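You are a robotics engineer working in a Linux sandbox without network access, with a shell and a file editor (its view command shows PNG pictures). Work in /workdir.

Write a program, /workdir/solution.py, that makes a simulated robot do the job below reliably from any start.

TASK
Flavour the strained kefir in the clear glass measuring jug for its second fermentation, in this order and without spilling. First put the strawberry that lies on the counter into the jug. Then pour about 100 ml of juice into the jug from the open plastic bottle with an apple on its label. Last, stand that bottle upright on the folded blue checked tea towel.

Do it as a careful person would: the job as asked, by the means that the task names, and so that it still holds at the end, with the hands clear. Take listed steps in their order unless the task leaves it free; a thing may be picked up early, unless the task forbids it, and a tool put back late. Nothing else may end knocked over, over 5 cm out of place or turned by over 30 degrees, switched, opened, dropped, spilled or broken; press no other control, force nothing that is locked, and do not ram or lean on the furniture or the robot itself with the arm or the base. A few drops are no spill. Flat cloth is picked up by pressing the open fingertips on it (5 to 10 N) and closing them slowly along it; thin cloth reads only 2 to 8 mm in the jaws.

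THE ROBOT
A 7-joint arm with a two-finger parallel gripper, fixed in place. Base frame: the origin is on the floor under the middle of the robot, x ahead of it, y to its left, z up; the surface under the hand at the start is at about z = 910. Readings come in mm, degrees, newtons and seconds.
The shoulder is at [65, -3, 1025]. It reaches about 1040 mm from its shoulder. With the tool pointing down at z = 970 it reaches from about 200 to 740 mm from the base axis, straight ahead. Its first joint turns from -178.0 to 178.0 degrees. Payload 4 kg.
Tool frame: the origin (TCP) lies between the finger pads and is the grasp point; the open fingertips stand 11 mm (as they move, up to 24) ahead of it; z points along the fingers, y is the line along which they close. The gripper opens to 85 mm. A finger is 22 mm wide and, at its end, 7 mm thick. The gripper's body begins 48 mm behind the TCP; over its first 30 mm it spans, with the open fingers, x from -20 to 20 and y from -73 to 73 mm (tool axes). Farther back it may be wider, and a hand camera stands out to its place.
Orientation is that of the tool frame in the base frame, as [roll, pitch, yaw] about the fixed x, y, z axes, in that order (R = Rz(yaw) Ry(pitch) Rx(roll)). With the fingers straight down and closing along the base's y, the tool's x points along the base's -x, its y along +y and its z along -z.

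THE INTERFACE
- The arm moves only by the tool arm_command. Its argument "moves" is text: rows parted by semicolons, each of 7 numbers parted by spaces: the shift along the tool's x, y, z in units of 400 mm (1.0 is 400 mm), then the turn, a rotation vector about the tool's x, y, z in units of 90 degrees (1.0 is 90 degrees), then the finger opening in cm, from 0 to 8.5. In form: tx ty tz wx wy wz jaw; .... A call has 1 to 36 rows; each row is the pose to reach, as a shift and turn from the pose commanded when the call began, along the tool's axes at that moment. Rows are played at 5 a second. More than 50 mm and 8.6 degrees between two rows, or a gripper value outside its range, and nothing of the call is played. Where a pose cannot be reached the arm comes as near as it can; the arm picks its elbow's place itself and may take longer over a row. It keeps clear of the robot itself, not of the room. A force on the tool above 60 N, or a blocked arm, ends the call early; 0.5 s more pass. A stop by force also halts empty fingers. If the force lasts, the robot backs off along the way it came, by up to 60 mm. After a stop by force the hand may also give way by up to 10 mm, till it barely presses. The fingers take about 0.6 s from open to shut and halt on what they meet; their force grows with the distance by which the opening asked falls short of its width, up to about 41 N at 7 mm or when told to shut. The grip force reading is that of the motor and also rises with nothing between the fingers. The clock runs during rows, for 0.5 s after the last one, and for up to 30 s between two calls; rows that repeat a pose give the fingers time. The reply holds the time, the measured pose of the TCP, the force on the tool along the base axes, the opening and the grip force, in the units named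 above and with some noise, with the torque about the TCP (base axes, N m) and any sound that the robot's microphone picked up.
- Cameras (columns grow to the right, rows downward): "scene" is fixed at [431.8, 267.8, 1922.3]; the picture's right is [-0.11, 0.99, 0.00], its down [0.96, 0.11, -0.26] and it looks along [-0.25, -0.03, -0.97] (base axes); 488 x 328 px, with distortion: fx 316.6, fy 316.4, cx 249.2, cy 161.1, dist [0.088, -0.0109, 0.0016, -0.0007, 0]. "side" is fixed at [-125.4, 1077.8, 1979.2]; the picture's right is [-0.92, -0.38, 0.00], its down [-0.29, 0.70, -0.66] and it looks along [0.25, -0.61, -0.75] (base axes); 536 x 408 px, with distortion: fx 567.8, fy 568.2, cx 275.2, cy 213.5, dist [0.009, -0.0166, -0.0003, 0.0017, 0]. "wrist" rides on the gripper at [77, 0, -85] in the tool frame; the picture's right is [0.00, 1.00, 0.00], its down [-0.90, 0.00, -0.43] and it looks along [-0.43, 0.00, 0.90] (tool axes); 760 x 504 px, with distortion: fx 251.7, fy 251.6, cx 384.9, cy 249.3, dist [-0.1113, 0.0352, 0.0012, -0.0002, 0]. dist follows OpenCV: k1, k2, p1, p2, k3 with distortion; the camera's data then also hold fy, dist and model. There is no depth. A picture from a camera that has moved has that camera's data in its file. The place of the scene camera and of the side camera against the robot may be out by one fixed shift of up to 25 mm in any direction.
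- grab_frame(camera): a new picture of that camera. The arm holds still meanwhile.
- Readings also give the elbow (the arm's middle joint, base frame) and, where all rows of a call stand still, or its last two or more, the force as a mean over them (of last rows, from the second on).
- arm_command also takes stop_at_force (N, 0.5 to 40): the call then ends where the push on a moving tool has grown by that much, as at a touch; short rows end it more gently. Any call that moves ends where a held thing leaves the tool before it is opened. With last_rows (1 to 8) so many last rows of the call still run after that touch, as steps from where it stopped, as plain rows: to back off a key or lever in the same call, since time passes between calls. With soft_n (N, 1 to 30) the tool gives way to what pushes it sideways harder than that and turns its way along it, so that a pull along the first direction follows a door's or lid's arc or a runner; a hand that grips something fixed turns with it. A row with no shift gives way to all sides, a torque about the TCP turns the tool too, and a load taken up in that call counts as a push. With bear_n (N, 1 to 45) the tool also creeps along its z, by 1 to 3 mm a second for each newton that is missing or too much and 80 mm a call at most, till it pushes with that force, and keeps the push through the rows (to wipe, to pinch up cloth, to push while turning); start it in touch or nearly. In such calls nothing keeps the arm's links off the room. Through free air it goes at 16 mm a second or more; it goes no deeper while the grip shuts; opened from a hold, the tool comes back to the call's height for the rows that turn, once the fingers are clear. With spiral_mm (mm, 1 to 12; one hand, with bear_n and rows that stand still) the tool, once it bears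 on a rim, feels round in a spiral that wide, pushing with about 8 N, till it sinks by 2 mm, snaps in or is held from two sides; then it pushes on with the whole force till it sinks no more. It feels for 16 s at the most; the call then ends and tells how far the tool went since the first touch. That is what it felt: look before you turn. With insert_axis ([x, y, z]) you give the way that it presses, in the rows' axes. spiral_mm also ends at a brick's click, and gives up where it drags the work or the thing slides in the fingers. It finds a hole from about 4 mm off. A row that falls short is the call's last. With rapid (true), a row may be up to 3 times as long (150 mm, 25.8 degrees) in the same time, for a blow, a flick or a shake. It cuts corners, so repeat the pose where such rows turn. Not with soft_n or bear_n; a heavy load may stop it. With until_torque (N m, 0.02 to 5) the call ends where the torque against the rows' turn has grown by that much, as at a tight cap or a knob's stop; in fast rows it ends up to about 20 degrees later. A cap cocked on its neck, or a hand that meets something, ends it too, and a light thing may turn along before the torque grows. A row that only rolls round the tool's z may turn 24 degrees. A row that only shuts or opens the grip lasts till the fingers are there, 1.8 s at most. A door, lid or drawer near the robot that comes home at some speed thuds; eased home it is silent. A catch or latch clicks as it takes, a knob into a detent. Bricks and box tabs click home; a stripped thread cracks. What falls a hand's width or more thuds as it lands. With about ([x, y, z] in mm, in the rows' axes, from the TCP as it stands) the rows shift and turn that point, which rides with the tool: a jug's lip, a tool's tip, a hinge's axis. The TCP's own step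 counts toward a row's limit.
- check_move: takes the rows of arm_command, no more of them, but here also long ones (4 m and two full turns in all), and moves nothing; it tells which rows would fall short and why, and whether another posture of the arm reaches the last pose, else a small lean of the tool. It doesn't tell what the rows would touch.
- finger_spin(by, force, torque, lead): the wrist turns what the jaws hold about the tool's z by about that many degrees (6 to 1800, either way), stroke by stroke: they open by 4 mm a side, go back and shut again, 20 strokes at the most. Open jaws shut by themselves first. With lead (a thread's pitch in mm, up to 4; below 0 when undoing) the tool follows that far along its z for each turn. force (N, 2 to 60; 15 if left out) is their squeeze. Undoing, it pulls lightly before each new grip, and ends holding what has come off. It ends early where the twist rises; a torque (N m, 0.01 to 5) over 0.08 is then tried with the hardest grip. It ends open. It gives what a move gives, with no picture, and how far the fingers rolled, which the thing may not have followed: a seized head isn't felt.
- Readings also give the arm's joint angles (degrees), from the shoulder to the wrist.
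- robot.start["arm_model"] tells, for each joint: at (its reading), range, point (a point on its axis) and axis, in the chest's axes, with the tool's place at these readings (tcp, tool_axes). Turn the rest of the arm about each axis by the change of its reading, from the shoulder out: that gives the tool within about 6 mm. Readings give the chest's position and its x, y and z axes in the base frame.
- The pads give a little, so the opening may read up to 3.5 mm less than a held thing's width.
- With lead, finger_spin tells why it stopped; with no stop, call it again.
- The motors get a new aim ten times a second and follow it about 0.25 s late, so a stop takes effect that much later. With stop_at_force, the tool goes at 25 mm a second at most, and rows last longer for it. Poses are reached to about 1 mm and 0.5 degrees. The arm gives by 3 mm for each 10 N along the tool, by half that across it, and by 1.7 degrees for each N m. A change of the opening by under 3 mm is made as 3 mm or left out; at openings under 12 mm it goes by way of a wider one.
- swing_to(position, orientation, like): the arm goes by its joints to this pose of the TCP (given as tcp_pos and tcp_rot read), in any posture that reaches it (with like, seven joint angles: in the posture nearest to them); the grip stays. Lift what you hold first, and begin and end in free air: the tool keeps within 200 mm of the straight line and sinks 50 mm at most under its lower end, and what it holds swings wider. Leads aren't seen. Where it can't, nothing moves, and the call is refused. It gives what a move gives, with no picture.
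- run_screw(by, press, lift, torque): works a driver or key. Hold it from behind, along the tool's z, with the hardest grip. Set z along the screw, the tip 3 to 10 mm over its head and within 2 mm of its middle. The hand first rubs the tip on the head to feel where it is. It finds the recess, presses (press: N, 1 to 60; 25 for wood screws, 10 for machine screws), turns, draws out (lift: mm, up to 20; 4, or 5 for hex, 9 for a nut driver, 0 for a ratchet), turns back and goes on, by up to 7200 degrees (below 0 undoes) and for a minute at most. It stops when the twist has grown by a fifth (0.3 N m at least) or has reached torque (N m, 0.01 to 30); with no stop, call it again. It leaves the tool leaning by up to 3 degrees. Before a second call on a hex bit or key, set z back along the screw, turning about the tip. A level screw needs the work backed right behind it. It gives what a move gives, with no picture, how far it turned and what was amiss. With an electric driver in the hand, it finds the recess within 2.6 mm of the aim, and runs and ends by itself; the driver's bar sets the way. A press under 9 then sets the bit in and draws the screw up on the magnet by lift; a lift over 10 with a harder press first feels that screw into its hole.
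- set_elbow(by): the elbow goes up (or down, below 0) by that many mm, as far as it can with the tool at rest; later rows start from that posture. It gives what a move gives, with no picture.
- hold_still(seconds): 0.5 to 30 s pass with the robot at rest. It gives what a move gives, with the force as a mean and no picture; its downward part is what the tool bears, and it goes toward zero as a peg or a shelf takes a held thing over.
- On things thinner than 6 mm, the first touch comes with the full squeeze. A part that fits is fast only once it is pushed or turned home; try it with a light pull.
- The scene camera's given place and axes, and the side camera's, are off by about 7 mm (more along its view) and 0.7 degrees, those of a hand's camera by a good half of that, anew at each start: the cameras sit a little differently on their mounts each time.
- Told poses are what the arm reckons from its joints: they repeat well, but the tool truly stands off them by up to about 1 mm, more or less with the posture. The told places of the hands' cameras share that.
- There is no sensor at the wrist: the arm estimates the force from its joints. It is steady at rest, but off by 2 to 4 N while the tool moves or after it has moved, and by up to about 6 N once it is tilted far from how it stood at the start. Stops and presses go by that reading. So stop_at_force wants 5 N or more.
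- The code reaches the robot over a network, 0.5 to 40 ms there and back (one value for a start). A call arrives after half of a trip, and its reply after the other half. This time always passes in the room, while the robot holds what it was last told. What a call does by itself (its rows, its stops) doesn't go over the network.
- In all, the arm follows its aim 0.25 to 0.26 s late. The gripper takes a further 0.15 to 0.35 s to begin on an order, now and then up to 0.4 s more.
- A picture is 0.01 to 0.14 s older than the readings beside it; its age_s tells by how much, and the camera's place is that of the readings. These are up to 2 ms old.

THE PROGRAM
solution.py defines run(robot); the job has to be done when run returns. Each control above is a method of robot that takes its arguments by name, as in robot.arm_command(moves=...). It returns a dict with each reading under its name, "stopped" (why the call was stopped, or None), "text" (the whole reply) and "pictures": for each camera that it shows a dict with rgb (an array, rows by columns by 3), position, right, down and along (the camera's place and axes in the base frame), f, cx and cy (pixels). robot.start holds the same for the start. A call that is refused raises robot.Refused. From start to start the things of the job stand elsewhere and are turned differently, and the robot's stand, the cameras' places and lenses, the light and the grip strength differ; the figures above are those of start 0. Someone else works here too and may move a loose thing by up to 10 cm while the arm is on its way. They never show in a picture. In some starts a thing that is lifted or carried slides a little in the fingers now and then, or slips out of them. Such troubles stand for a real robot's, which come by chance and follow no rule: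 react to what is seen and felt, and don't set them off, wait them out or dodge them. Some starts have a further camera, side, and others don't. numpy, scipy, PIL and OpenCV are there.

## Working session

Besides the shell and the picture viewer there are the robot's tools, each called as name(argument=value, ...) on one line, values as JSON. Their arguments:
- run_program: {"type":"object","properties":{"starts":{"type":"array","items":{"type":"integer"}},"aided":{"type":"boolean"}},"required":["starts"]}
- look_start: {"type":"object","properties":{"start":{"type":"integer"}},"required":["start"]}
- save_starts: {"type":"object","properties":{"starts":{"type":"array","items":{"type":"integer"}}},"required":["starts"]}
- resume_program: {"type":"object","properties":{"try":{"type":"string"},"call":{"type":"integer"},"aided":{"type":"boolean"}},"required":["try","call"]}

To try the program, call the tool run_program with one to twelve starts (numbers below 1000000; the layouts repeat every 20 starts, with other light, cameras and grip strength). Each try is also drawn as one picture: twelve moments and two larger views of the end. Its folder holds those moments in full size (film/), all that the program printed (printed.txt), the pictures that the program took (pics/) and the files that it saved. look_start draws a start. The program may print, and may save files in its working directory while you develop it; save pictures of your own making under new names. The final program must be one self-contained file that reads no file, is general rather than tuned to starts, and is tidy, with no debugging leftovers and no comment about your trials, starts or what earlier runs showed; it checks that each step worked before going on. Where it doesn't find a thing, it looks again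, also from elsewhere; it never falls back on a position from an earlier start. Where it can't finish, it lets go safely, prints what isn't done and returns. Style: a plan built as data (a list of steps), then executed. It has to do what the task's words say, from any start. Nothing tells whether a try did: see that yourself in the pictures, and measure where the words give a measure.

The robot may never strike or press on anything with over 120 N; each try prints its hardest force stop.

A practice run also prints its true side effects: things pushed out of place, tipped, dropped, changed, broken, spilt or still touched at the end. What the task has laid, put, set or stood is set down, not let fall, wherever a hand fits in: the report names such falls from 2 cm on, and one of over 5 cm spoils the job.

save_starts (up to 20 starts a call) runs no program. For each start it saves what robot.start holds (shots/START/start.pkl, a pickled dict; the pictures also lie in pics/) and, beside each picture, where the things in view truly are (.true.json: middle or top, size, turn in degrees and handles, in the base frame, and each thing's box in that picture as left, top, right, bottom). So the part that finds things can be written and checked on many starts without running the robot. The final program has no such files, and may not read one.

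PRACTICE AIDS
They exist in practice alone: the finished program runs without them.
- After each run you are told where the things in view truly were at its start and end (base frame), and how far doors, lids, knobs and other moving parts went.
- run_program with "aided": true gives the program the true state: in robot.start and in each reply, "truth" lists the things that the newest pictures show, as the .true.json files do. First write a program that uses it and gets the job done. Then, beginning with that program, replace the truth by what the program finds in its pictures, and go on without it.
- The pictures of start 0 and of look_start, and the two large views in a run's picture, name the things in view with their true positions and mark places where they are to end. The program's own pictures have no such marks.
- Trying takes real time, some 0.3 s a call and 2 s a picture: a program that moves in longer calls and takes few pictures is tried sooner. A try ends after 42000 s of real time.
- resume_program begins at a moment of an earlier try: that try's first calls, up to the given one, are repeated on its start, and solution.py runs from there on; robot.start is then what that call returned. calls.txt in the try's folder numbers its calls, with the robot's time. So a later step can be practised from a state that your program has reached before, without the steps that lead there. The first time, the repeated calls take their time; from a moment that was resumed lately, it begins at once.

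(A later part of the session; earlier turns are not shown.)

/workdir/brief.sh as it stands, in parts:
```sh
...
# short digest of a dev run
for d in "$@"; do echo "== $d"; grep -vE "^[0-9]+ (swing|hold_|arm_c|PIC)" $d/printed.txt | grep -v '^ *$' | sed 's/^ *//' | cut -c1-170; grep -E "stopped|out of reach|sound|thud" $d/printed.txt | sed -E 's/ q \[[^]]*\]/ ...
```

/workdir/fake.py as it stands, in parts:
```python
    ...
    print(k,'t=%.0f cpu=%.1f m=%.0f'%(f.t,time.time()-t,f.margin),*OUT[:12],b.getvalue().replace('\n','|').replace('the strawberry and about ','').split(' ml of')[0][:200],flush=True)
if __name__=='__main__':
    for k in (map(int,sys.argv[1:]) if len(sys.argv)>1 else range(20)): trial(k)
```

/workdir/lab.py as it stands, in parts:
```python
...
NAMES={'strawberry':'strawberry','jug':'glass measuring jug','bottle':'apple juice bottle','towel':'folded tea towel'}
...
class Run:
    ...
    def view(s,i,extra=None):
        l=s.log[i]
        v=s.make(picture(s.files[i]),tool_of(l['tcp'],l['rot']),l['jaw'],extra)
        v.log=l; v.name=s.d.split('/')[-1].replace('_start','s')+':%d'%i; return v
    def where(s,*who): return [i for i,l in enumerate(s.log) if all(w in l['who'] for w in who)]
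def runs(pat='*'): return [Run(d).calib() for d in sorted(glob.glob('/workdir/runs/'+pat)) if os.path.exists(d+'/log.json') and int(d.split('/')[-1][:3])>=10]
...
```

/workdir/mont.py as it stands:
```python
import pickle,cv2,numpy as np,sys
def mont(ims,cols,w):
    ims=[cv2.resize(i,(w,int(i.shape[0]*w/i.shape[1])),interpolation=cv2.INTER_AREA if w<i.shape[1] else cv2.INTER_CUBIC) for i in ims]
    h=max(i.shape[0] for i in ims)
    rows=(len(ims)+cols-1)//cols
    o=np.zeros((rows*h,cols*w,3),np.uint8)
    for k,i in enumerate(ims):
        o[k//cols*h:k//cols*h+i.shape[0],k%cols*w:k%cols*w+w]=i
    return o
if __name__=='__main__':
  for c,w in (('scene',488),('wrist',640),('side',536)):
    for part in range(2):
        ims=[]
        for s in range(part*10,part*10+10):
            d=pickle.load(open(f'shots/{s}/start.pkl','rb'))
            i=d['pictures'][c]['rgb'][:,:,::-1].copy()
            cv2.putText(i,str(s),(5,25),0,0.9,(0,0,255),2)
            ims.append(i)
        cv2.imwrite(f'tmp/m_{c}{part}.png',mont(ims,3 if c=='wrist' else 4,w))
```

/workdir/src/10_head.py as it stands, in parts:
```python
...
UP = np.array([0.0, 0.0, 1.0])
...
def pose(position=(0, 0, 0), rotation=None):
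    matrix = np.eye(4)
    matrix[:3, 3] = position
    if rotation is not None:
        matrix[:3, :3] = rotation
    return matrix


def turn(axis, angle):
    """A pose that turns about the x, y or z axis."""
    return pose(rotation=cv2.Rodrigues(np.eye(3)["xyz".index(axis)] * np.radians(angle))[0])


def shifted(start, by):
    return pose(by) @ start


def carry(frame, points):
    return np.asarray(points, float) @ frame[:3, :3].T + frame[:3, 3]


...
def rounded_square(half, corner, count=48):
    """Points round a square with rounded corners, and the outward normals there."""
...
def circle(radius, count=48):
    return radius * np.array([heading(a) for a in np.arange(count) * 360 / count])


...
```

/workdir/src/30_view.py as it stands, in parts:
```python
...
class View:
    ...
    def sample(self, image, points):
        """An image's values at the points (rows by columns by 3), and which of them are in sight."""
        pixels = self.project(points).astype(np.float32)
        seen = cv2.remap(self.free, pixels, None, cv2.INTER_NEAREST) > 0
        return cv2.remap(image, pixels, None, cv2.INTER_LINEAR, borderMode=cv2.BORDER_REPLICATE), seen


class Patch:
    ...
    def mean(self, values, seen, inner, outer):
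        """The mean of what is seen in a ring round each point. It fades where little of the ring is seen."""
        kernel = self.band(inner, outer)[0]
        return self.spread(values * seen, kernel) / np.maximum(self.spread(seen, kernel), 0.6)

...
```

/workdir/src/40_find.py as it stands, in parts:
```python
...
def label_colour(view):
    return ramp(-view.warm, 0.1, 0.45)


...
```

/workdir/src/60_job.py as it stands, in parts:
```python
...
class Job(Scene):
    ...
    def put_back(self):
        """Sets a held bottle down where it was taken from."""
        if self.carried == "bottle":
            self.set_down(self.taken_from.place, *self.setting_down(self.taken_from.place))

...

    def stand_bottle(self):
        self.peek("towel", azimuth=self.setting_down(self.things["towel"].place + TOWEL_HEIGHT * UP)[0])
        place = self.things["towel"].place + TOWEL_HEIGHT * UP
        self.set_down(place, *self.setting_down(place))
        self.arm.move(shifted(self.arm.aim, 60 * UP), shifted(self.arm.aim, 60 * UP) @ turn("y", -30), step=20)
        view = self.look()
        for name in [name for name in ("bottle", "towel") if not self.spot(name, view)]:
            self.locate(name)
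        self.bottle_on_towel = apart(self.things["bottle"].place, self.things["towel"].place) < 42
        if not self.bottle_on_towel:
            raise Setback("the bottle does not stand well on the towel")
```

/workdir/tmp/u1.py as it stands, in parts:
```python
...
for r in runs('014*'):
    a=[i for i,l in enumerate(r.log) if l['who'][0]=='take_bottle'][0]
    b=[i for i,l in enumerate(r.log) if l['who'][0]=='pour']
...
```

View /workdir/tmp/a.png

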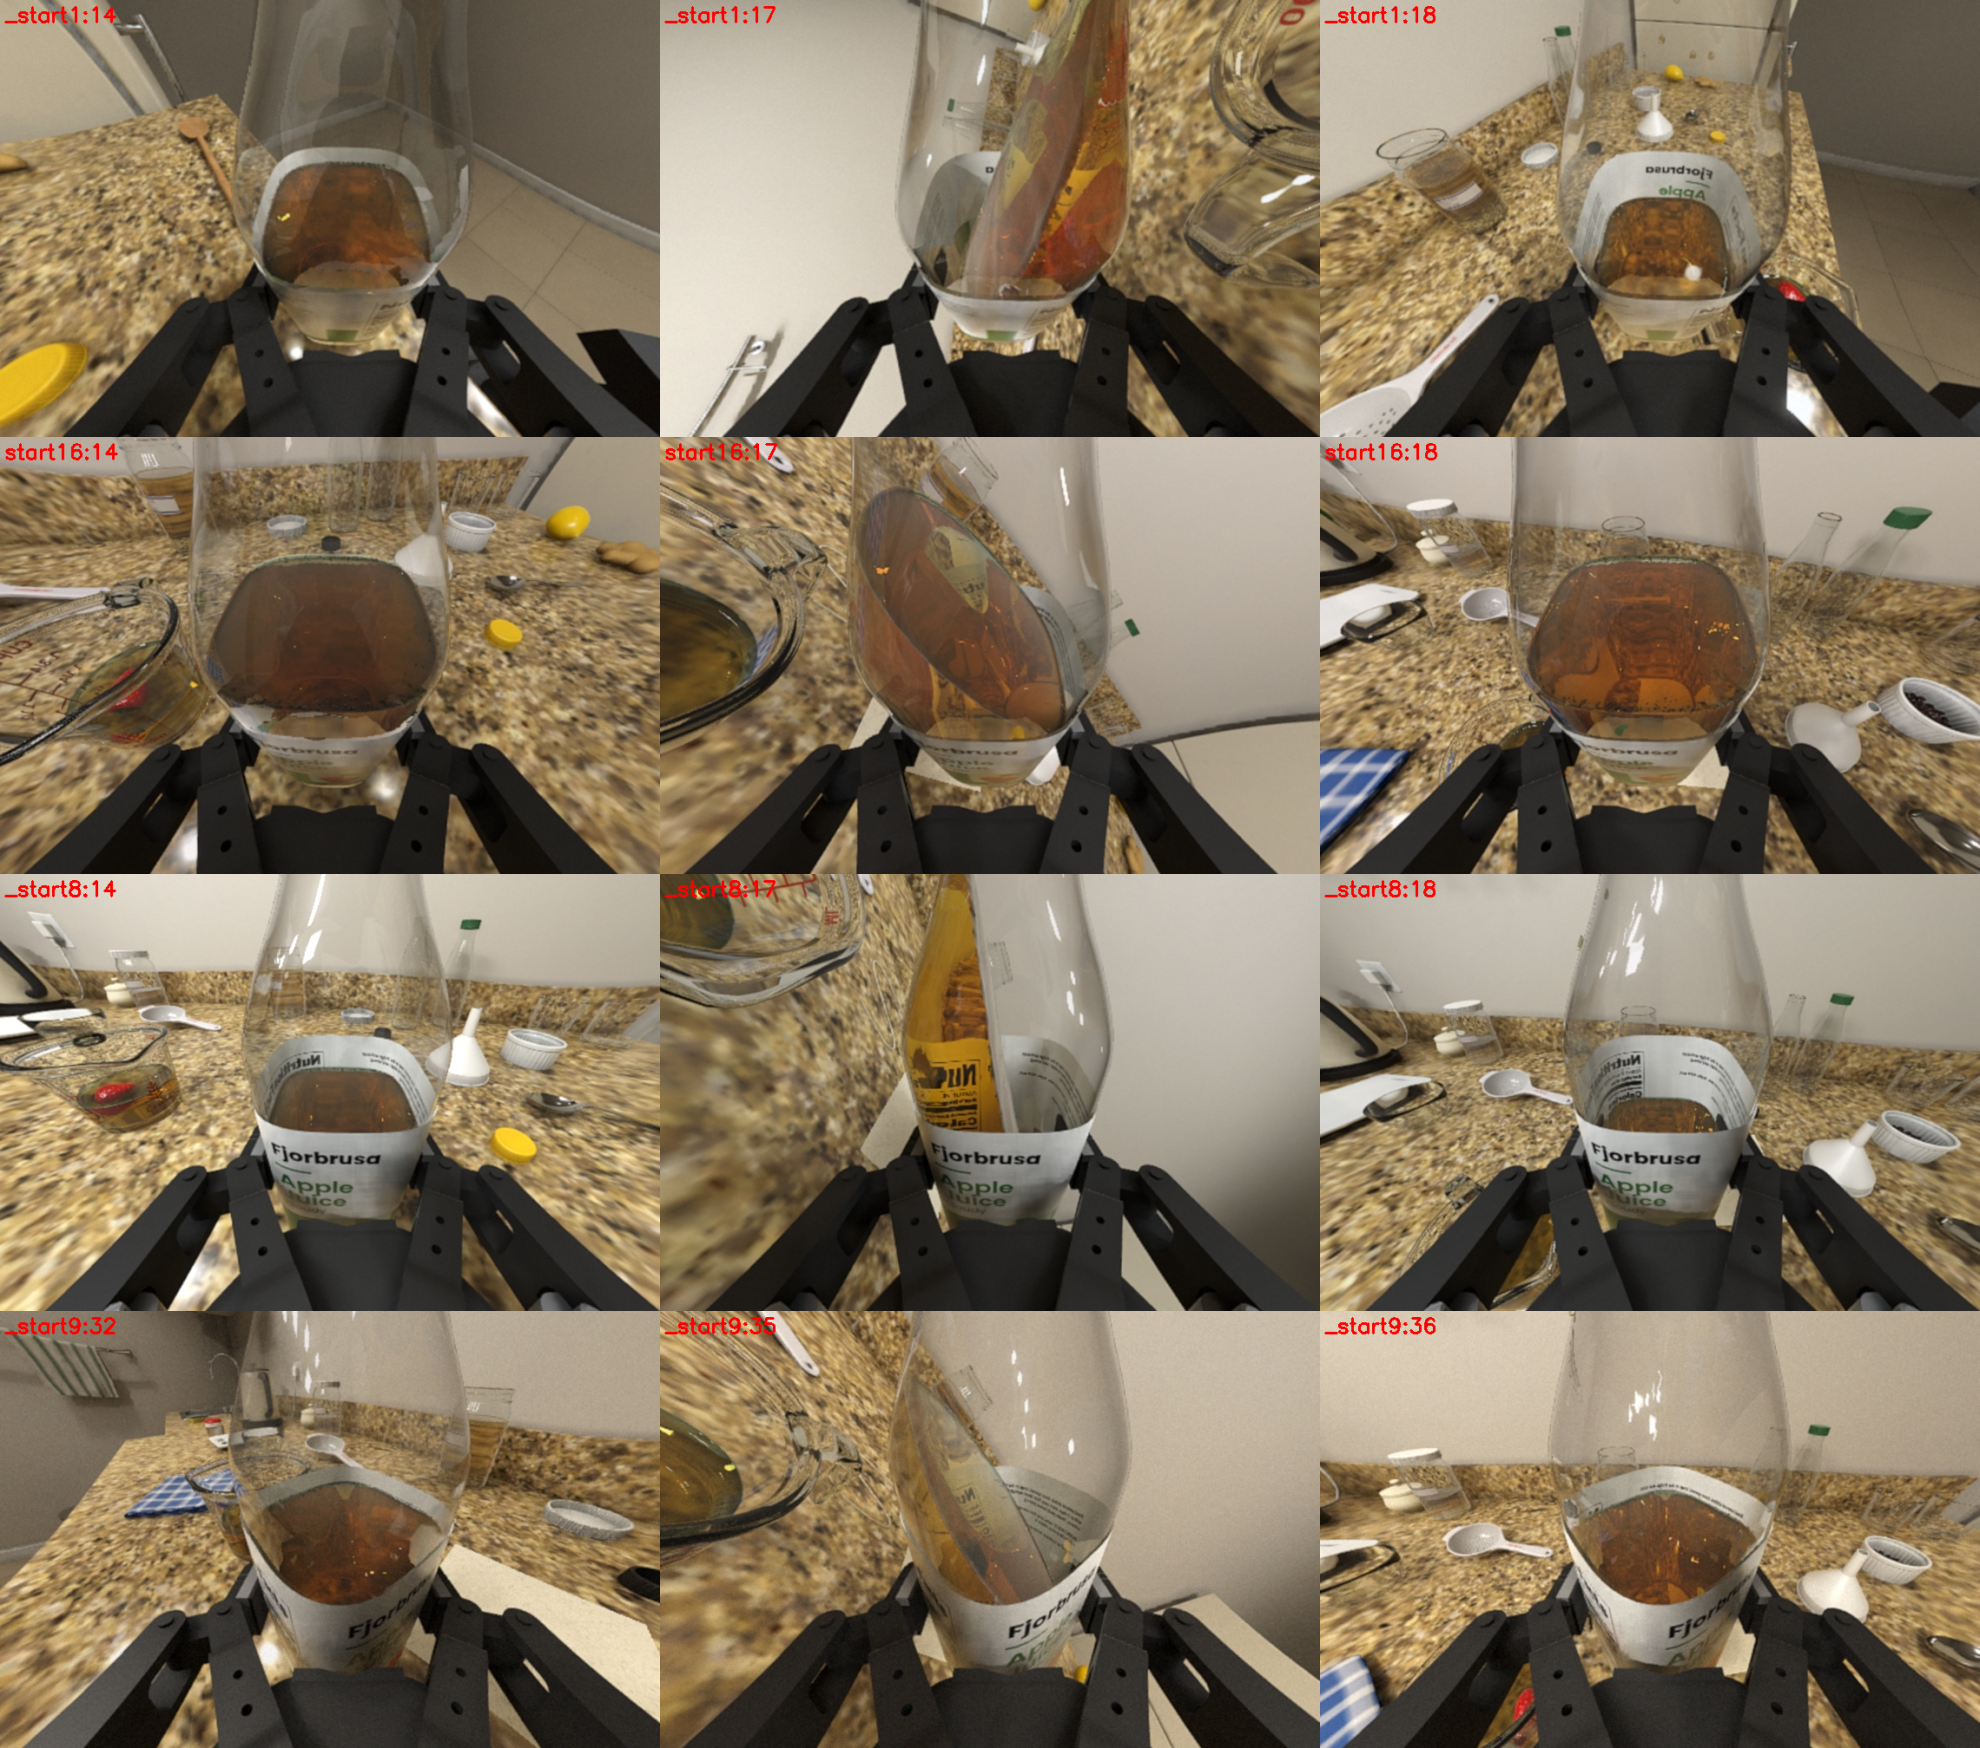

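```bash
cd /workdir; for s in 16 9; do grep -E "meter|GAUGE|HOLD|pour" runs/014_start$s/printed.txt | sed -E 's/ q \[[^]]*\]//' | cut -c1-150 | head -90; done
```

```text
   HOLD [-74.5, -0.3, 48.8] score 0.00 level 183.8 err [1.8, 0.2, 0.5] tilt 0 0
   HOLD [-74.5, -0.3, 48.8] score 0.00 level None err [1.6, 1.0, -0.5] tilt 0 0
64 arm_c carry_to/peek/pour t 101.1 [596.4, 168.0, 1129.0] F [0.0, -1.3, -8.7] w 67.7 22.0
65 PIC 16 peek pour _run_code
   HOLD [-74.5, -0.3, 48.8] score 0.00 level None err [2.1, 0.8, 0.1] tilt 31 31
66 arm_c pour/_run_code/_run_module_as_main t 104.5 [631.5, 206.2, 1054.9] F [-1.9, -1.9, -9.7] w 67.7 22.2
67 PIC 17 pour _run_code _run_module_as_main
   HOLD [-74.5, -0.3, 48.8] score 0.01 level None err [2.1, 0.3, 0.3] tilt 47 47
68 arm_c meter/pour t 105.5 [631.2, 206.3, 1054.5] F [-1.7, -0.9, -8.4] w 67.7 22.8
69 hold_ wait/meter/pour t 106.5 [631.1, 206.2, 1054.4] F [-1.89, -0.48, -8.15] w 67.7 22.3
70 hold_ wait/meter/pour t 107.5 [631.1, 206.2, 1054.4] F [-1.91, -0.48, -8.14] w 67.7 22.5
71 hold_ wait/meter/pour t 108.5 [631.1, 206.2, 1054.4] F [-1.91, -0.49, -8.15] w 67.7 23.4
72 arm_c meter/pour t 109.3 [630.2, 207.1, 1051.9] F [-3.4, -1.0, -7.1] w 67.7 22.0
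73 hold_ wait/meter/pour t 110.3 [630.2, 206.9, 1052.2] F [-3.33, -1.11, -7.09] w 67.7 22.7
74 hold_ wait/meter/pour t 111.4 [630.2, 206.9, 1052.1] F [-3.34, -1.12, -7.11] w 67.7 22.2
75 hold_ wait/meter/pour t 112.4 [630.2, 206.9, 1052.2] F [-3.35, -1.15, -7.11] w 67.7 22.7
76 arm_c meter/pour t 113.1 [629.4, 206.7, 1053.9] F [-2.5, 0.6, -8.9] w 67.7 22.6
77 hold_ wait/meter/pour t 114.1 [629.4, 206.8, 1053.9] F [-2.58, 0.59, -8.79] w 67.7 21.9
78 hold_ wait/meter/pour t 115.1 [629.4, 206.8, 1053.9] F [-2.54, 0.62, -8.77] w 67.7 22.7
79 hold_ wait/meter/pour t 116.1 [629.4, 206.8, 1053.9] F [-2.56, 0.62, -8.75] w 67.7 23.2
80 arm_c meter/pour t 116.8 [628.5, 207.8, 1056.0] F [-4.0, -0.1, -9.7] w 67.7 22.4
81 hold_ wait/meter/pour t 117.8 [628.6, 207.6, 1055.5] F [-4.85, -0.77, -10.29] w 67.7 22.3
82 hold_ wait/meter/pour t 118.8 [628.6, 207.6, 1055.6] F [-4.86, -0.76, -10.28] w 67.7 23.0
83 hold_ wait/meter/pour t 119.8 [628.6, 207.6, 1055.6] F [-4.87, -0.8, -10.27] w 67.7 23.0
84 arm_c meter/pour t 121.3 [630.7, 207.2, 1056.2] F [-2.6, -0.8, -8.1] w 67.7 22.5
85 hold_ wait/meter/pour t 122.3 [630.7, 207.1, 1055.8] F [-2.59, -0.78, -8.18] w 67.7 22.5
86 hold_ wait/meter/pour t 123.3 [630.7, 207.1, 1055.9] F [-2.6, -0.8, -8.18] w 67.7 23.1
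87 hold_ wait/meter/pour t 124.3 [630.7, 207.1, 1055.9] F [-2.6, -0.81, -8.16] w 67.7 22.8
88 arm_c meter/pour t 125.0 [632.1, 205.9, 1055.8] F [-3.0, -1.5, -7.5] w 67.7 23.1
89 hold_ wait/meter/pour t 126.0 [632.1, 205.9, 1056.1] F [-2.82, -1.46, -7.52] w 67.7 22.5
90 hold_ wait/meter/pour t 127.0 [632.1, 205.9, 1056.0] F [-2.85, -1.46, -7.5] w 67.7 23.3
91 hold_ wait/meter/pour t 128.0 [632.1, 206.0, 1056.0] F [-2.86, -1.46, -7.49] w 67.7 23.1
92 arm_c meter/pour t 128.7 [634.9, 204.3, 1055.0] F [-4.2, -0.6, -7.7] w 67.7 22.5
93 hold_ wait/meter/pour t 129.7 [634.5, 204.6, 1055.0] F [-4.36, -0.32, -7.73] w 67.7 23.3
94 hold_ wait/meter/pour t 130.7 [634.5, 204.6, 1055.0] F [-4.38, -0.34, -7.73] w 67.7 22.9
95 hold_ wait/meter/pour t 131.7 [634.5, 204.6, 1055.0] F [-4.38, -0.37, -7.72] w 67.7 22.5
96 arm_c meter/pour t 132.4 [635.6, 203.8, 1053.2] F [-4.3, -1.2, -6.7] w 67.7 22.6
97 hold_ wait/meter/pour t 133.4 [636.2, 203.6, 1054.4] F [-4.24, -1.35, -6.52] w 67.7 22.7
98 hold_ wait/meter/pour t 134.4 [636.1, 203.6, 1054.4] F [-4.12, -1.39, -6.46] w 67.7 22.2
99 hold_ wait/meter/pour t 135.5 [636.2, 203.6, 1054.4] F [-4.13, -1.42, -6.45] w 67.7 22.8
100 hold_ wait/meter/pour t 136.5 [636.2, 203.6, 1054.4] F [-4.12, -1.41, -6.41] w 67.7 22.5
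101 arm_c meter/pour t 137.2 [637.3, 203.0, 1055.2] F [-2.8, -2.0, -8.7] w 68.0 23.3
102 hold_ wait/meter/pour t 138.2 [637.3, 202.8, 1055.7] F [-2.74, -1.98, -8.62] w 67.7 22.7
103 hold_ wait/meter/pour t 139.2 [637.3, 202.8, 1055.6] F [-2.79, -2.03, -8.65] w 67.7 22.3
104 hold_ wait/meter/pour t 140.2 [637.3, 202.8, 1055.6] F [-2.82, -2.02, -8.63] w 67.7 22.9
105 arm_c meter/pour t 141.0 [639.4, 202.0, 1057.3] F [-3.3, -2.0, -9.4] w 67.7 23.2
106 hold_ wait/meter/pour t 142.0 [639.0, 202.7, 1056.5] F [-3.47, -1.89, -9.84] w 68.0 22.5
107 hold_ wait/meter/pour t 143.0 [639.0, 202.7, 1056.5] F [-3.4, -1.86, -9.76] w 68.0 23.3
108 hold_ wait/meter/pour t 144.0 [639.0, 202.7, 1056.5] F [-3.4, -1.85, -9.78] w 68.0 23.5
109 arm_c meter/pour t 144.7 [640.2, 201.4, 1057.3] F [-2.6, -1.2, -10.1] w 68.0 23.2
110 hold_ wait/meter/pour t 145.7 [640.2, 201.4, 1057.4] F [-2.59, -1.22, -9.89] w 67.7 23.3
111 hold_ wait/meter/pour t 146.7 [640.2, 201.4, 1057.4] F [-2.58, -1.25, -9.85] w 67.7 23.1
112 hold_ wait/meter/pour t 147.7 [640.2, 201.4, 1057.4] F [-2.58, -1.23, -9.84] w 67.7 23.2
   GAUGE 51.76163454697974 (np.float64(47.425), 68.425)
113 arm_c pour/_run_code/_run_module_as_main t 150.4 [635.3, 204.0, 1064.7] F [-2.9, -1.9, -8.4] w 67.7 22.8
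114 arm_c pour/_run_code/_run_module_as_main t 152.6 [635.4, 204.1, 1123.5] F [-2.7, -0.7, -8.6] w 67.7 22.1
115 hold_ wait/pour/_run_code t 155.1 [635.3, 203.8, 1124.0] F [-2.66, -0.49, -8.08] w 67.3 22.1
116 PIC 18 pour _run_code _run_module_as_main
   HOLD [-74.5, -0.3, 48.8] score 0.00 level None err [2.0, 0.5, -0.3] tilt 0 0
   HOLD [-74.5, -0.3, 48.8] score 0.00 level 159.1 err [2.0, 0.5, -0.3] tilt 0 0
   HOLD [-74.5, -0.3, 48.8] score 0.00 level None err [2.0, 0.7, -0.4] tilt 45 45
   HOLD [-74.5, -0.3, 48.8] score 0.00 level None err [1.8, 0.6, -0.0] tilt 0 0
   HOLD [-74.5, -0.3, 48.8] score 0.00 level 146.5 err [1.8, 0.6, -0.0] tilt 0 0
   HOLD [-74.5, -0.3, 48.8] score 0.00 level None err [2.5, 0.3, 0.4] tilt 0 0
   HOLD [-87.1, 0.1, 17.0] score 0.00 level 165.5 err [-2.0, 0.6, -0.5] tilt 0 0
   HOLD [-87.1, 0.1, 17.0] score 0.04 level None err [-2.0, 0.8, 0.1] tilt 0 0
188 arm_c carry_to/peek/pour t 259.2 [570.8, 182.2, 1123.3] F [1.3, 2.8, -7.3] w 72.3 31.5
189 PIC 34 peek pour _run_code
   HOLD [-87.1, 0.1, 17.0] score 0.02 level None err [-2.2, 0.1, -0.1] tilt 41 41
190 arm_c pour/_run_code/_run_module_as_main t 262.9 [638.6, 221.2, 1057.9] F [1.2, 1.7, -7.3] w 72.9 31.9
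191 PIC 35 pour _run_code _run_module_as_main
   HOLD [-87.1, 0.1, 17.0] score 0.00 level None err [-2.1, 0.2, 1.0] tilt 58 58
192 arm_c meter/pour t 264.4 [640.3, 219.4, 1056.8] F [0.9, 1.6, -7.9] w 72.9 32.0
193 hold_ wait/meter/pour t 265.4 [640.3, 219.4, 1056.7] F [0.93, 1.63, -7.96] w 72.9 32.1
194 hold_ wait/meter/pour t 266.4 [640.3, 219.4, 1056.7] F [0.94, 1.65, -7.96] w 72.9 31.5
195 hold_ wait/meter/pour t 267.5 [640.3, 219.4, 1056.7] F [0.94, 1.66, -7.97] w 72.9 32.5
196 arm_c meter/pour t 268.3 [642.0, 218.7, 1058.0] F [1.0, 1.5, -7.4] w 72.9 32.0
197 hold_ wait/meter/pour t 269.3 [642.2, 218.5, 1057.2] F [1.0, 1.5, -7.26] w 72.9 31.8
198 hold_ wait/meter/pour t 270.3 [642.1, 218.4, 1057.2] F [0.99, 1.54, -7.16] w 72.9 31.9
199 hold_ wait/meter/pour t 271.3 [642.1, 218.4, 1057.2] F [0.99, 1.54, -7.16] w 72.9 32.6
200 hold_ wait/meter/pour t 272.3 [642.1, 218.4, 1057.2] F [0.99, 1.55, -7.16] w 72.9 32.5
201 arm_c meter/pour t 273.0 [643.3, 216.7, 1056.8] F [1.9, 1.6, -6.7] w 72.9 32.1
202 hold_ wait/meter/pour t 274.0 [643.2, 216.7, 1056.8] F [1.69, 1.74, -6.9] w 72.9 32.0
203 hold_ wait/meter/pour t 275.0 [643.2, 216.7, 1056.7] F [1.69, 1.75, -6.92] w 72.9 32.2
204 hold_ wait/meter/pour t 276.0 [643.2, 216.7, 1056.8] F [1.69, 1.75, -6.92] w 72.9 32.4
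205 arm_c meter/pour t 276.7 [645.3, 216.2, 1056.3] F [2.9, 0.9, -8.4] w 72.9 32.0
206 hold_ wait/meter/pour t 277.7 [645.1, 216.5, 1056.0] F [3.03, 1.28, -8.2] w 72.9 32.1
207 hold_ wait/meter/pour t 278.8 [645.1, 216.5, 1056.0] F [3.04, 1.24, -8.15] w 72.9 32.2
208 hold_ wait/meter/pour t 279.8 [645.1, 216.5, 1056.0] F [3.04, 1.24, -8.15] w 72.9 32.0
209 arm_c meter/pour t 280.4 [645.9, 215.2, 1055.7] F [1.9, 1.2, -8.1] w 72.9 31.9
210 hold_ wait/meter/pour t 281.5 [646.1, 215.0, 1055.7] F [1.86, 1.15, -7.99] w 72.9 31.8
211 hold_ wait/meter/pour t 282.5 [646.1, 215.0, 1055.7] F [1.85, 1.15, -7.98] w 72.9 32.8
212 hold_ wait/meter/pour t 283.5 [646.1, 215.0, 1055.7] F [1.85, 1.16, -7.98] w 72.9 31.7
213 arm_c meter/pour t 284.2 [646.8, 214.3, 1053.9] F [1.8, 0.8, -7.1] w 72.9 31.9
214 hold_ wait/meter/pour t 285.2 [646.7, 214.3, 1053.6] F [1.82, 0.87, -7.08] w 72.9 32.4
215 hold_ wait/meter/pour t 286.2 [646.7, 214.3, 1053.7] F [1.82, 0.89, -7.09] w 72.9 32.1
216 hold_ wait/meter/pour t 287.2 [646.7, 214.3, 1053.7] F [1.8, 0.89, -7.07] w 72.9 31.9
217 arm_c meter/pour t 287.9 [647.9, 212.7, 1051.2] F [2.2, 1.3, -6.9] w 72.9 32.1
218 hold_ wait/meter/pour t 288.9 [648.0, 212.9, 1051.1] F [2.2, 1.34, -6.89] w 72.9 32.5
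219 hold_ wait/meter/pour t 289.9 [648.0, 212.9, 1051.1] F [2.2, 1.34, -6.89] w 72.9 32.5
220 hold_ wait/meter/pour t 290.9 [648.0, 212.9, 1051.1] F [2.2, 1.36, -6.88] w 72.9 32.4
221 arm_c meter/pour t 291.6 [648.1, 213.4, 1044.1] F [1.1, 2.2, -8.0] w 72.9 32.3
222 hold_ wait/meter/pour t 292.6 [648.1, 213.0, 1044.7] F [1.08, 2.2, -8.05] w 72.9 31.9
223 hold_ wait/meter/pour t 293.6 [648.1, 213.0, 1044.6] F [1.09, 2.21, -8.04] w 72.9 32.0
224 hold_ wait/meter/pour t 294.6 [648.1, 213.0, 1044.6] F [1.08, 2.21, -8.03] w 72.9 31.9
225 arm_c meter/pour t 295.3 [649.2, 212.4, 1039.4] F [2.3, 1.7, -6.3] w 72.9 31.9
226 hold_ wait/meter/pour t 296.3 [649.2, 212.2, 1039.0] F [2.41, 1.45, -6.39] w 72.9 31.8
227 hold_ wait/meter/pour t 297.3 [649.2, 212.1, 1039.1] F [2.4, 1.46, -6.4] w 72.9 32.4
228 hold_ wait/meter/pour t 298.3 [649.2, 212.1, 1039.1] F [2.41, 1.46, -6.41] w 72.9 32.3
229 arm_c meter/pour t 299.0 [649.5, 211.7, 1041.3] F [2.2, 1.1, -7.4] w 72.9 31.7
230 hold_ wait/meter/pour t 300.1 [649.3, 211.8, 1041.5] F [2.05, 1.21, -7.09] w 72.9 32.6
231 hold_ wait/meter/pour t 301.1 [649.3, 211.8, 1041.5] F [2.05, 1.21, -7.09] w 72.9 32.4
232 hold_ wait/meter/pour t 302.1 [649.3, 211.8, 1041.5] F [2.05, 1.21, -7.08] w 72.9 32.5
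233 arm_c meter/pour t 302.8 [649.9, 211.3, 1043.6] F [1.5, 1.2, -7.4] w 72.9 32.4
234 hold_ wait/meter/pour t 303.8 [650.3, 211.4, 1043.9] F [1.84, 1.13, -7.58] w 72.9 32.1
235 hold_ wait/meter/pour t 304.8 [650.3, 211.4, 1043.8] F [1.86, 1.04, -7.58] w 72.9 32.1
236 hold_ wait/meter/pour t 305.8 [650.3, 211.4, 1043.8] F [1.85, 1.04, -7.53] w 72.9 32.4
237 hold_ wait/meter/pour t 306.8 [650.3, 211.4, 1043.8] F [1.85, 1.04, -7.49] w 72.9 31.9
238 hold_ wait/meter/pour t 307.8 [650.3, 211.4, 1043.8] F [1.84, 1.05, -7.46] w 72.9 32.1
   GAUGE 50.829962880602004 (np.float64(58.01000000000002), 79.01000000000002)
239 arm_c pour/_run_code/_run_module_as_main t 311.2 [641.6, 218.6, 1060.3] F [2.2, 1.7, -6.3] w 72.3 31.8
240 arm_c pour/_run_code/_run_module_as_main t 314.0 [642.3, 218.2, 1123.7] F [0.9, 2.2, -7.0] w 72.3 31.4
241 hold_ wait/pour/_run_code t 316.5 [642.4, 218.2, 1123.1] F [0.66, 2.22, -7.18] w 72.3 30.9
242 PIC 36 pour _run_code _run_module_as_main
   HOLD [-87.1, 0.1, 17.0] score 0.01 level None err [-2.3, 0.1, 0.2] tilt 0 0
   HOLD [-87.1, 0.1, 17.0] score 0.01 level 118.4 err [-2.3, 0.1, 0.2] tilt 0 0
   HOLD [-87.1, 0.1, 17.0] score 0.07 level None err [-1.6, -0.4, -0.3] tilt 46 46
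   HOLD [-87.1, 0.1, 17.0] score 0.01 level None err [-2.0, -0.0, 0.3] tilt 0 0
   HOLD [-87.1, 0.1, 17.0] score 0.01 level 118.1 err [-2.0, -0.0, 0.3] tilt 0 0
   HOLD [-87.1, 0.1, 17.0] score 0.01 level None err [-1.7, -0.2, 0.5] tilt 0 0
```

```bash
cd /workdir
cat > tmp/u2.py <<'E'
import sys; sys.path.insert(0,'/workdir')
from lab import *
def true_pose(v,B):
    t=v.log['truth'][NAMES['bottle']]
    return shifted(B,np.array(t['centre'])-carry(B,116.5*UP))
def uprights(pat):
    for r in runs(pat):
        for i,l in enumerate(r.log):
            first=l['held'] is None and i+1<len(r.log) and r.log[i+1]['held'] and l['who'][0]=='take_bottle'
            H=r.log[i+1]['held'] if first else l['held']
            if H is None: continue
            v=r.view(i); B=v.tool@np.array(H)
            if B[2,2]>.99: yield v,B
if __name__=='__main__':
  ims=[]
  for v,B in uprights('014*'):
    B=true_pose(v,B)
    hs=np.arange(175,70,-.25); ys=np.linspace(-30,30,161)
    P=np.stack([np.full((len(hs),len(ys)),36.),-ys[None]+0*hs[:,None],hs[:,None]+0*ys[None]],-1)
    im=v.sample(v.rgb[:,:,::-1].copy(),carry(B,P))[0]
    for h in range(80,175,10): cv2.putText(im,str(h),(0,int((175-h)*4)+3),0,.35,(0,0,255))
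    cv2.putText(im,v.name[3:],(60,12),0,.45,(255,0,0)); ims.append(im)
  cv2.imwrite('tmp/a.png',mont(ims,10,190))
E
python3 tmp/u2.py
```

```text
(no output)
```

View /workdir/tmp/a.png

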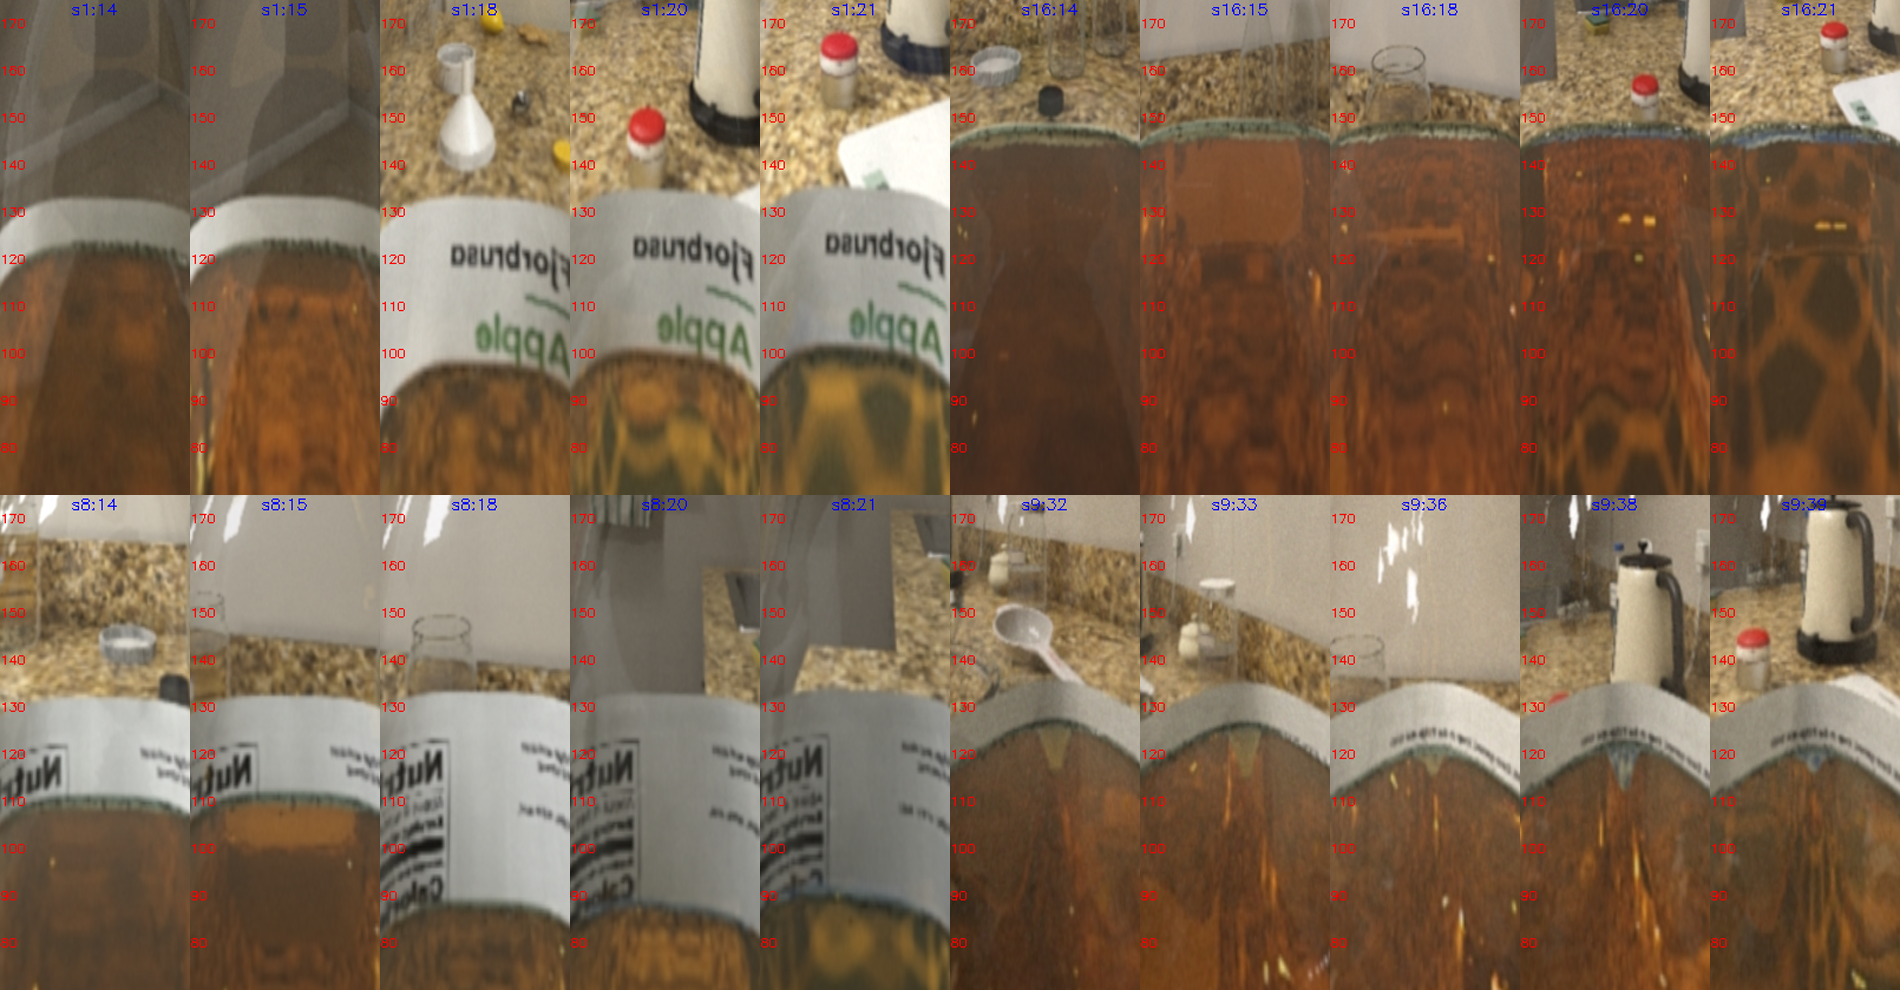

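```bash
cd /workdir; cat > tmp/u3.py <<'E'
import sys; sys.path.insert(0,'/workdir'); sys.path.insert(0,'/workdir/tmp')
from lab import *
from u2 import *
def top(v,B,z,S=4,R=55):
    xs=np.arange(R,-R,-1/S); P=np.stack([xs[:,None]+0*xs[None],xs[None]+0*xs[:,None],np.full((len(xs),)*2,z)],-1)
    im=v.sample(v.rgb[:,:,::-1].copy(),carry(B,P))[0]
    for half,c,col in ((33.5,18,(255,0,0)),):
        for p in rounded_square(half,c,64)[0]: cv2.circle(im,(int((R-p[1])*S),int((R-p[0])*S)),1,col,-1)
    cv2.putText(im,v.name[3:],(60,12),0,.45,(255,0,0)); return im
ims=[]
for r in runs('014*'):
    for i in r.where('take_bottle')[-6:]+r.where('set_down')[:1]+r.where('stand_bottle')[-1:]:
        v=r.view(i); t=v.log['truth'][NAMES['bottle']]
        B=pose(np.array(t['centre'])-116.5*UP)@turn('z',t['yaw'])
        if i in (r.where('take_bottle')[-6:][k] for k in (1,3,5)): continue
        ims.append(top(v,B,133.5))
cv2.imwrite('tmp/a.png',mont(ims,5,390))
E
python3 tmp/u3.py
```

```text
(no output)
```

View /workdir/tmp/a.png

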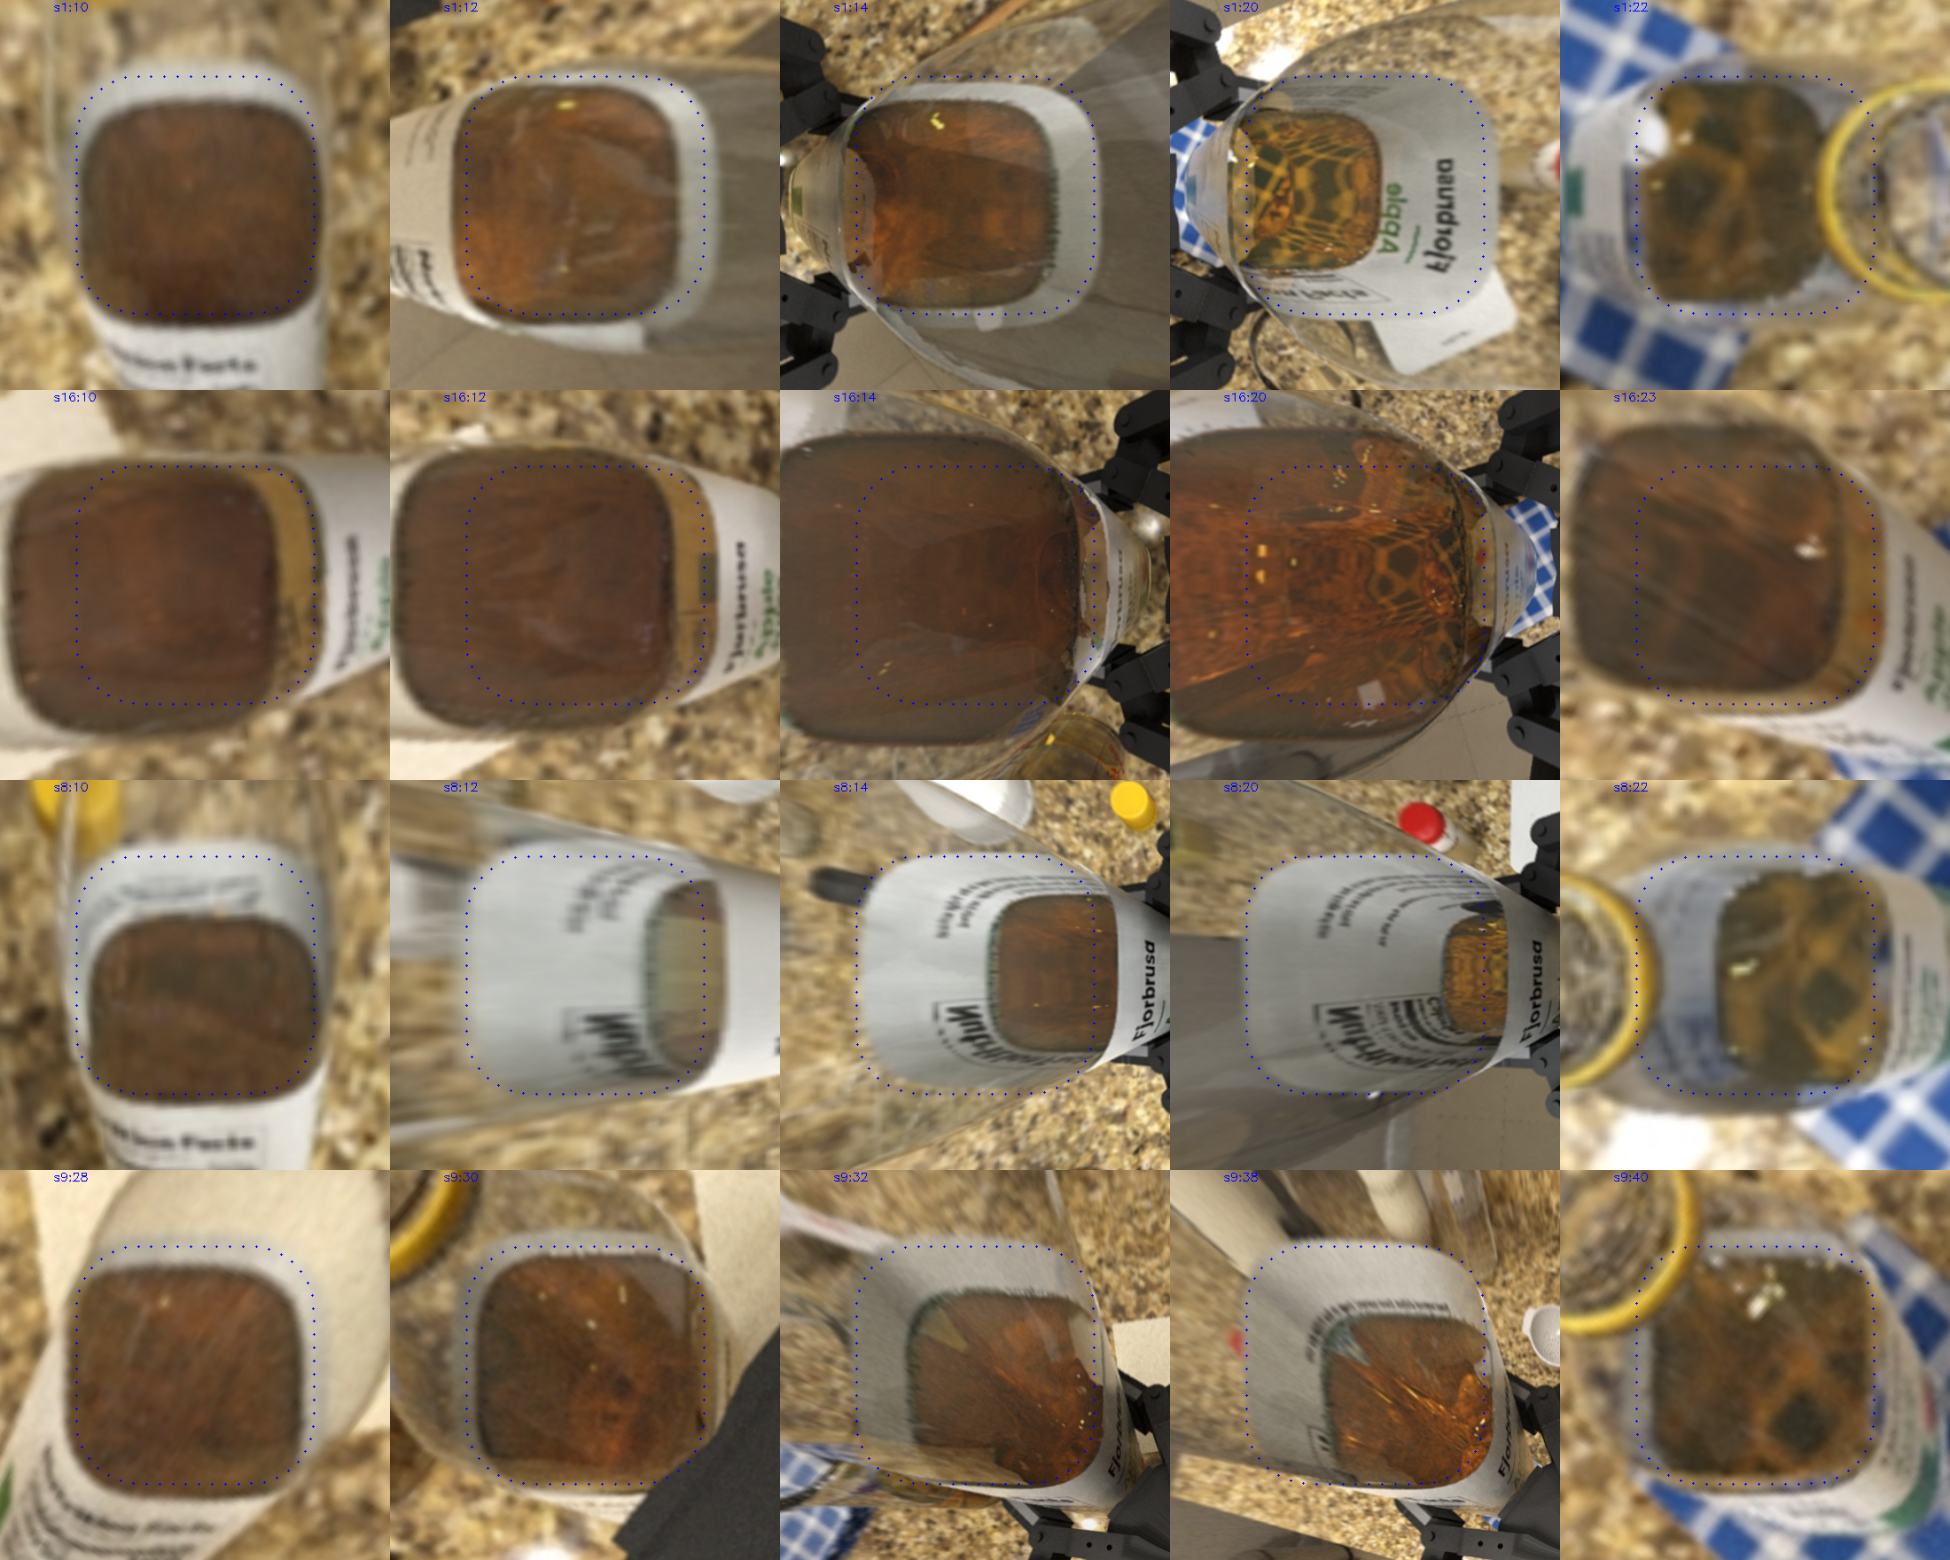

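```bash
cd /workdir; cat > tmp/u4.py <<'E'
import sys; sys.path.insert(0,'/workdir'); sys.path.insert(0,'/workdir/tmp')
from lab import *
from scipy.optimize import minimize
def sect(a,n,count=72):
    d=circle(1,count); return a*d/(np.abs(d[:,:2])**n).sum(1,keepdims=True)**(1/n)
V=[]
for r in runs('01[04]*'):
    for i in r.where('take_bottle'):
        l=r.log[i]
        if l['held']: continue
        v=r.view(i); t=v.log['truth'][NAMES['bottle']]
        B=pose(np.array(t['centre'])*(1,1,0)+910*UP)@turn('z',t['yaw'])
        V.append((v,B,label_colour(v)))
def sc(v,B,im,a,n,H,dx=0,dy=0):
    P=sect(a,n)+(dx,dy,0)
    S=np.array([P+(H+o)*UP for o in (-2,-1.2,-.5,.5,1.2,2)])
    val,seen=v.sample(im,carry(B,S)); return ((val[:3].mean(0)-val[3:].mean(0))*seen.all(0)).mean()
off=[np.zeros(2) for _ in V]; p=np.array([36,3.3,133.5])
for it in range(3):
    for k,(v,B,im) in enumerate(V):
        g=[(sc(v,B,im,*p,dx,dy)-.004*(dx*dx+dy*dy),dx,dy) for dx in np.arange(-3,3.1,.5) for dy in np.arange(-3,3.1,.5)]
        off[k]=np.array(max(g)[1:])
    f=lambda q: -sum(sc(v,B,im,*q,*o) for (v,B,im),o in zip(V,off))
    res=minimize(f,p,method='Nelder-Mead',options=dict(initial_simplex=p+np.vstack([np.zeros(3),np.diag([1,.4,1])]),xatol=.02)); p=res.x
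    print(np.round(p,2).tolist(),res.fun/len(V))
for (v,B,im),o in zip(V,off): print(v.name,o,round(sc(v,B,im,*p,*o),2),carry(np.linalg.inv(B),v.place))
E
python3 tmp/u4.py
```

```text
[36.21, 3.31, 133.51] -0.1949176549911499
[36.41, 3.36, 133.58] -0.2014533281326294
[36.54, 3.37, 133.64] -0.20554661750793457
014s1:10 [-0.5 -0.5] 0.25 [-179.1  -31.2  344.5]
014s1:11 [-1.   1.5] 0.13 [ -1.2 122.3 307.8]
014s1:12 [-1.5  1.5] 0.15 [ -3.4 124.6 282.4]
014s1:13 [-1.5 -0.5] 0.17 [ -3.7  91.3 240.2]
014s1:14 [-1.5  1. ] 0.19 [ -0.3  60.6 198.1]
014s16:10 [ 0.5 -0.5] 0.13 [  36.8 -169.5  340. ]
014s16:11 [ 0.5 -1. ] 0.09 [   6.9 -118.3  304.3]
014s16:12 [ 0.5 -1.5] 0.12 [   6.8 -119.8  279.8]
014s16:13 [ 0.5 -1.5] 0.12 [  5.4 -86.9 237.3]
014s16:14 [-0.5 -0.5] 0.06 [  4.  -55.9 195.2]
014s8:10 [ 0. -1.] 0.24 [-180.   -11.9  342. ]
014s8:11 [ 1. -3.] 0.2 [  -3.3 -176.1  287.5]
014s8:12 [ 1. -3.] 0.37 [  -3.1 -177.   197.4]
014s8:13 [ 1.5 -3. ] 0.49 [  -1.3 -130.3  187.8]
014s8:14 [-1. -3.] 0.39 [ -1.4 -82.7 178.9]
014s9:28 [-1.5  0. ] 0.21 [-143.9  101.   334.9]
014s9:29 [1.5 0.5] 0.11 [-66.9 -77.1 327.8]
014s9:30 [1.5 0.5] 0.16 [-65.5 -77.7 307.5]
014s9:31 [1. 1.] 0.28 [-56.2 -65.8 239.8]
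014s9:32 [-1. -1.] 0.25 [-46.7 -53.2 173.3]
```

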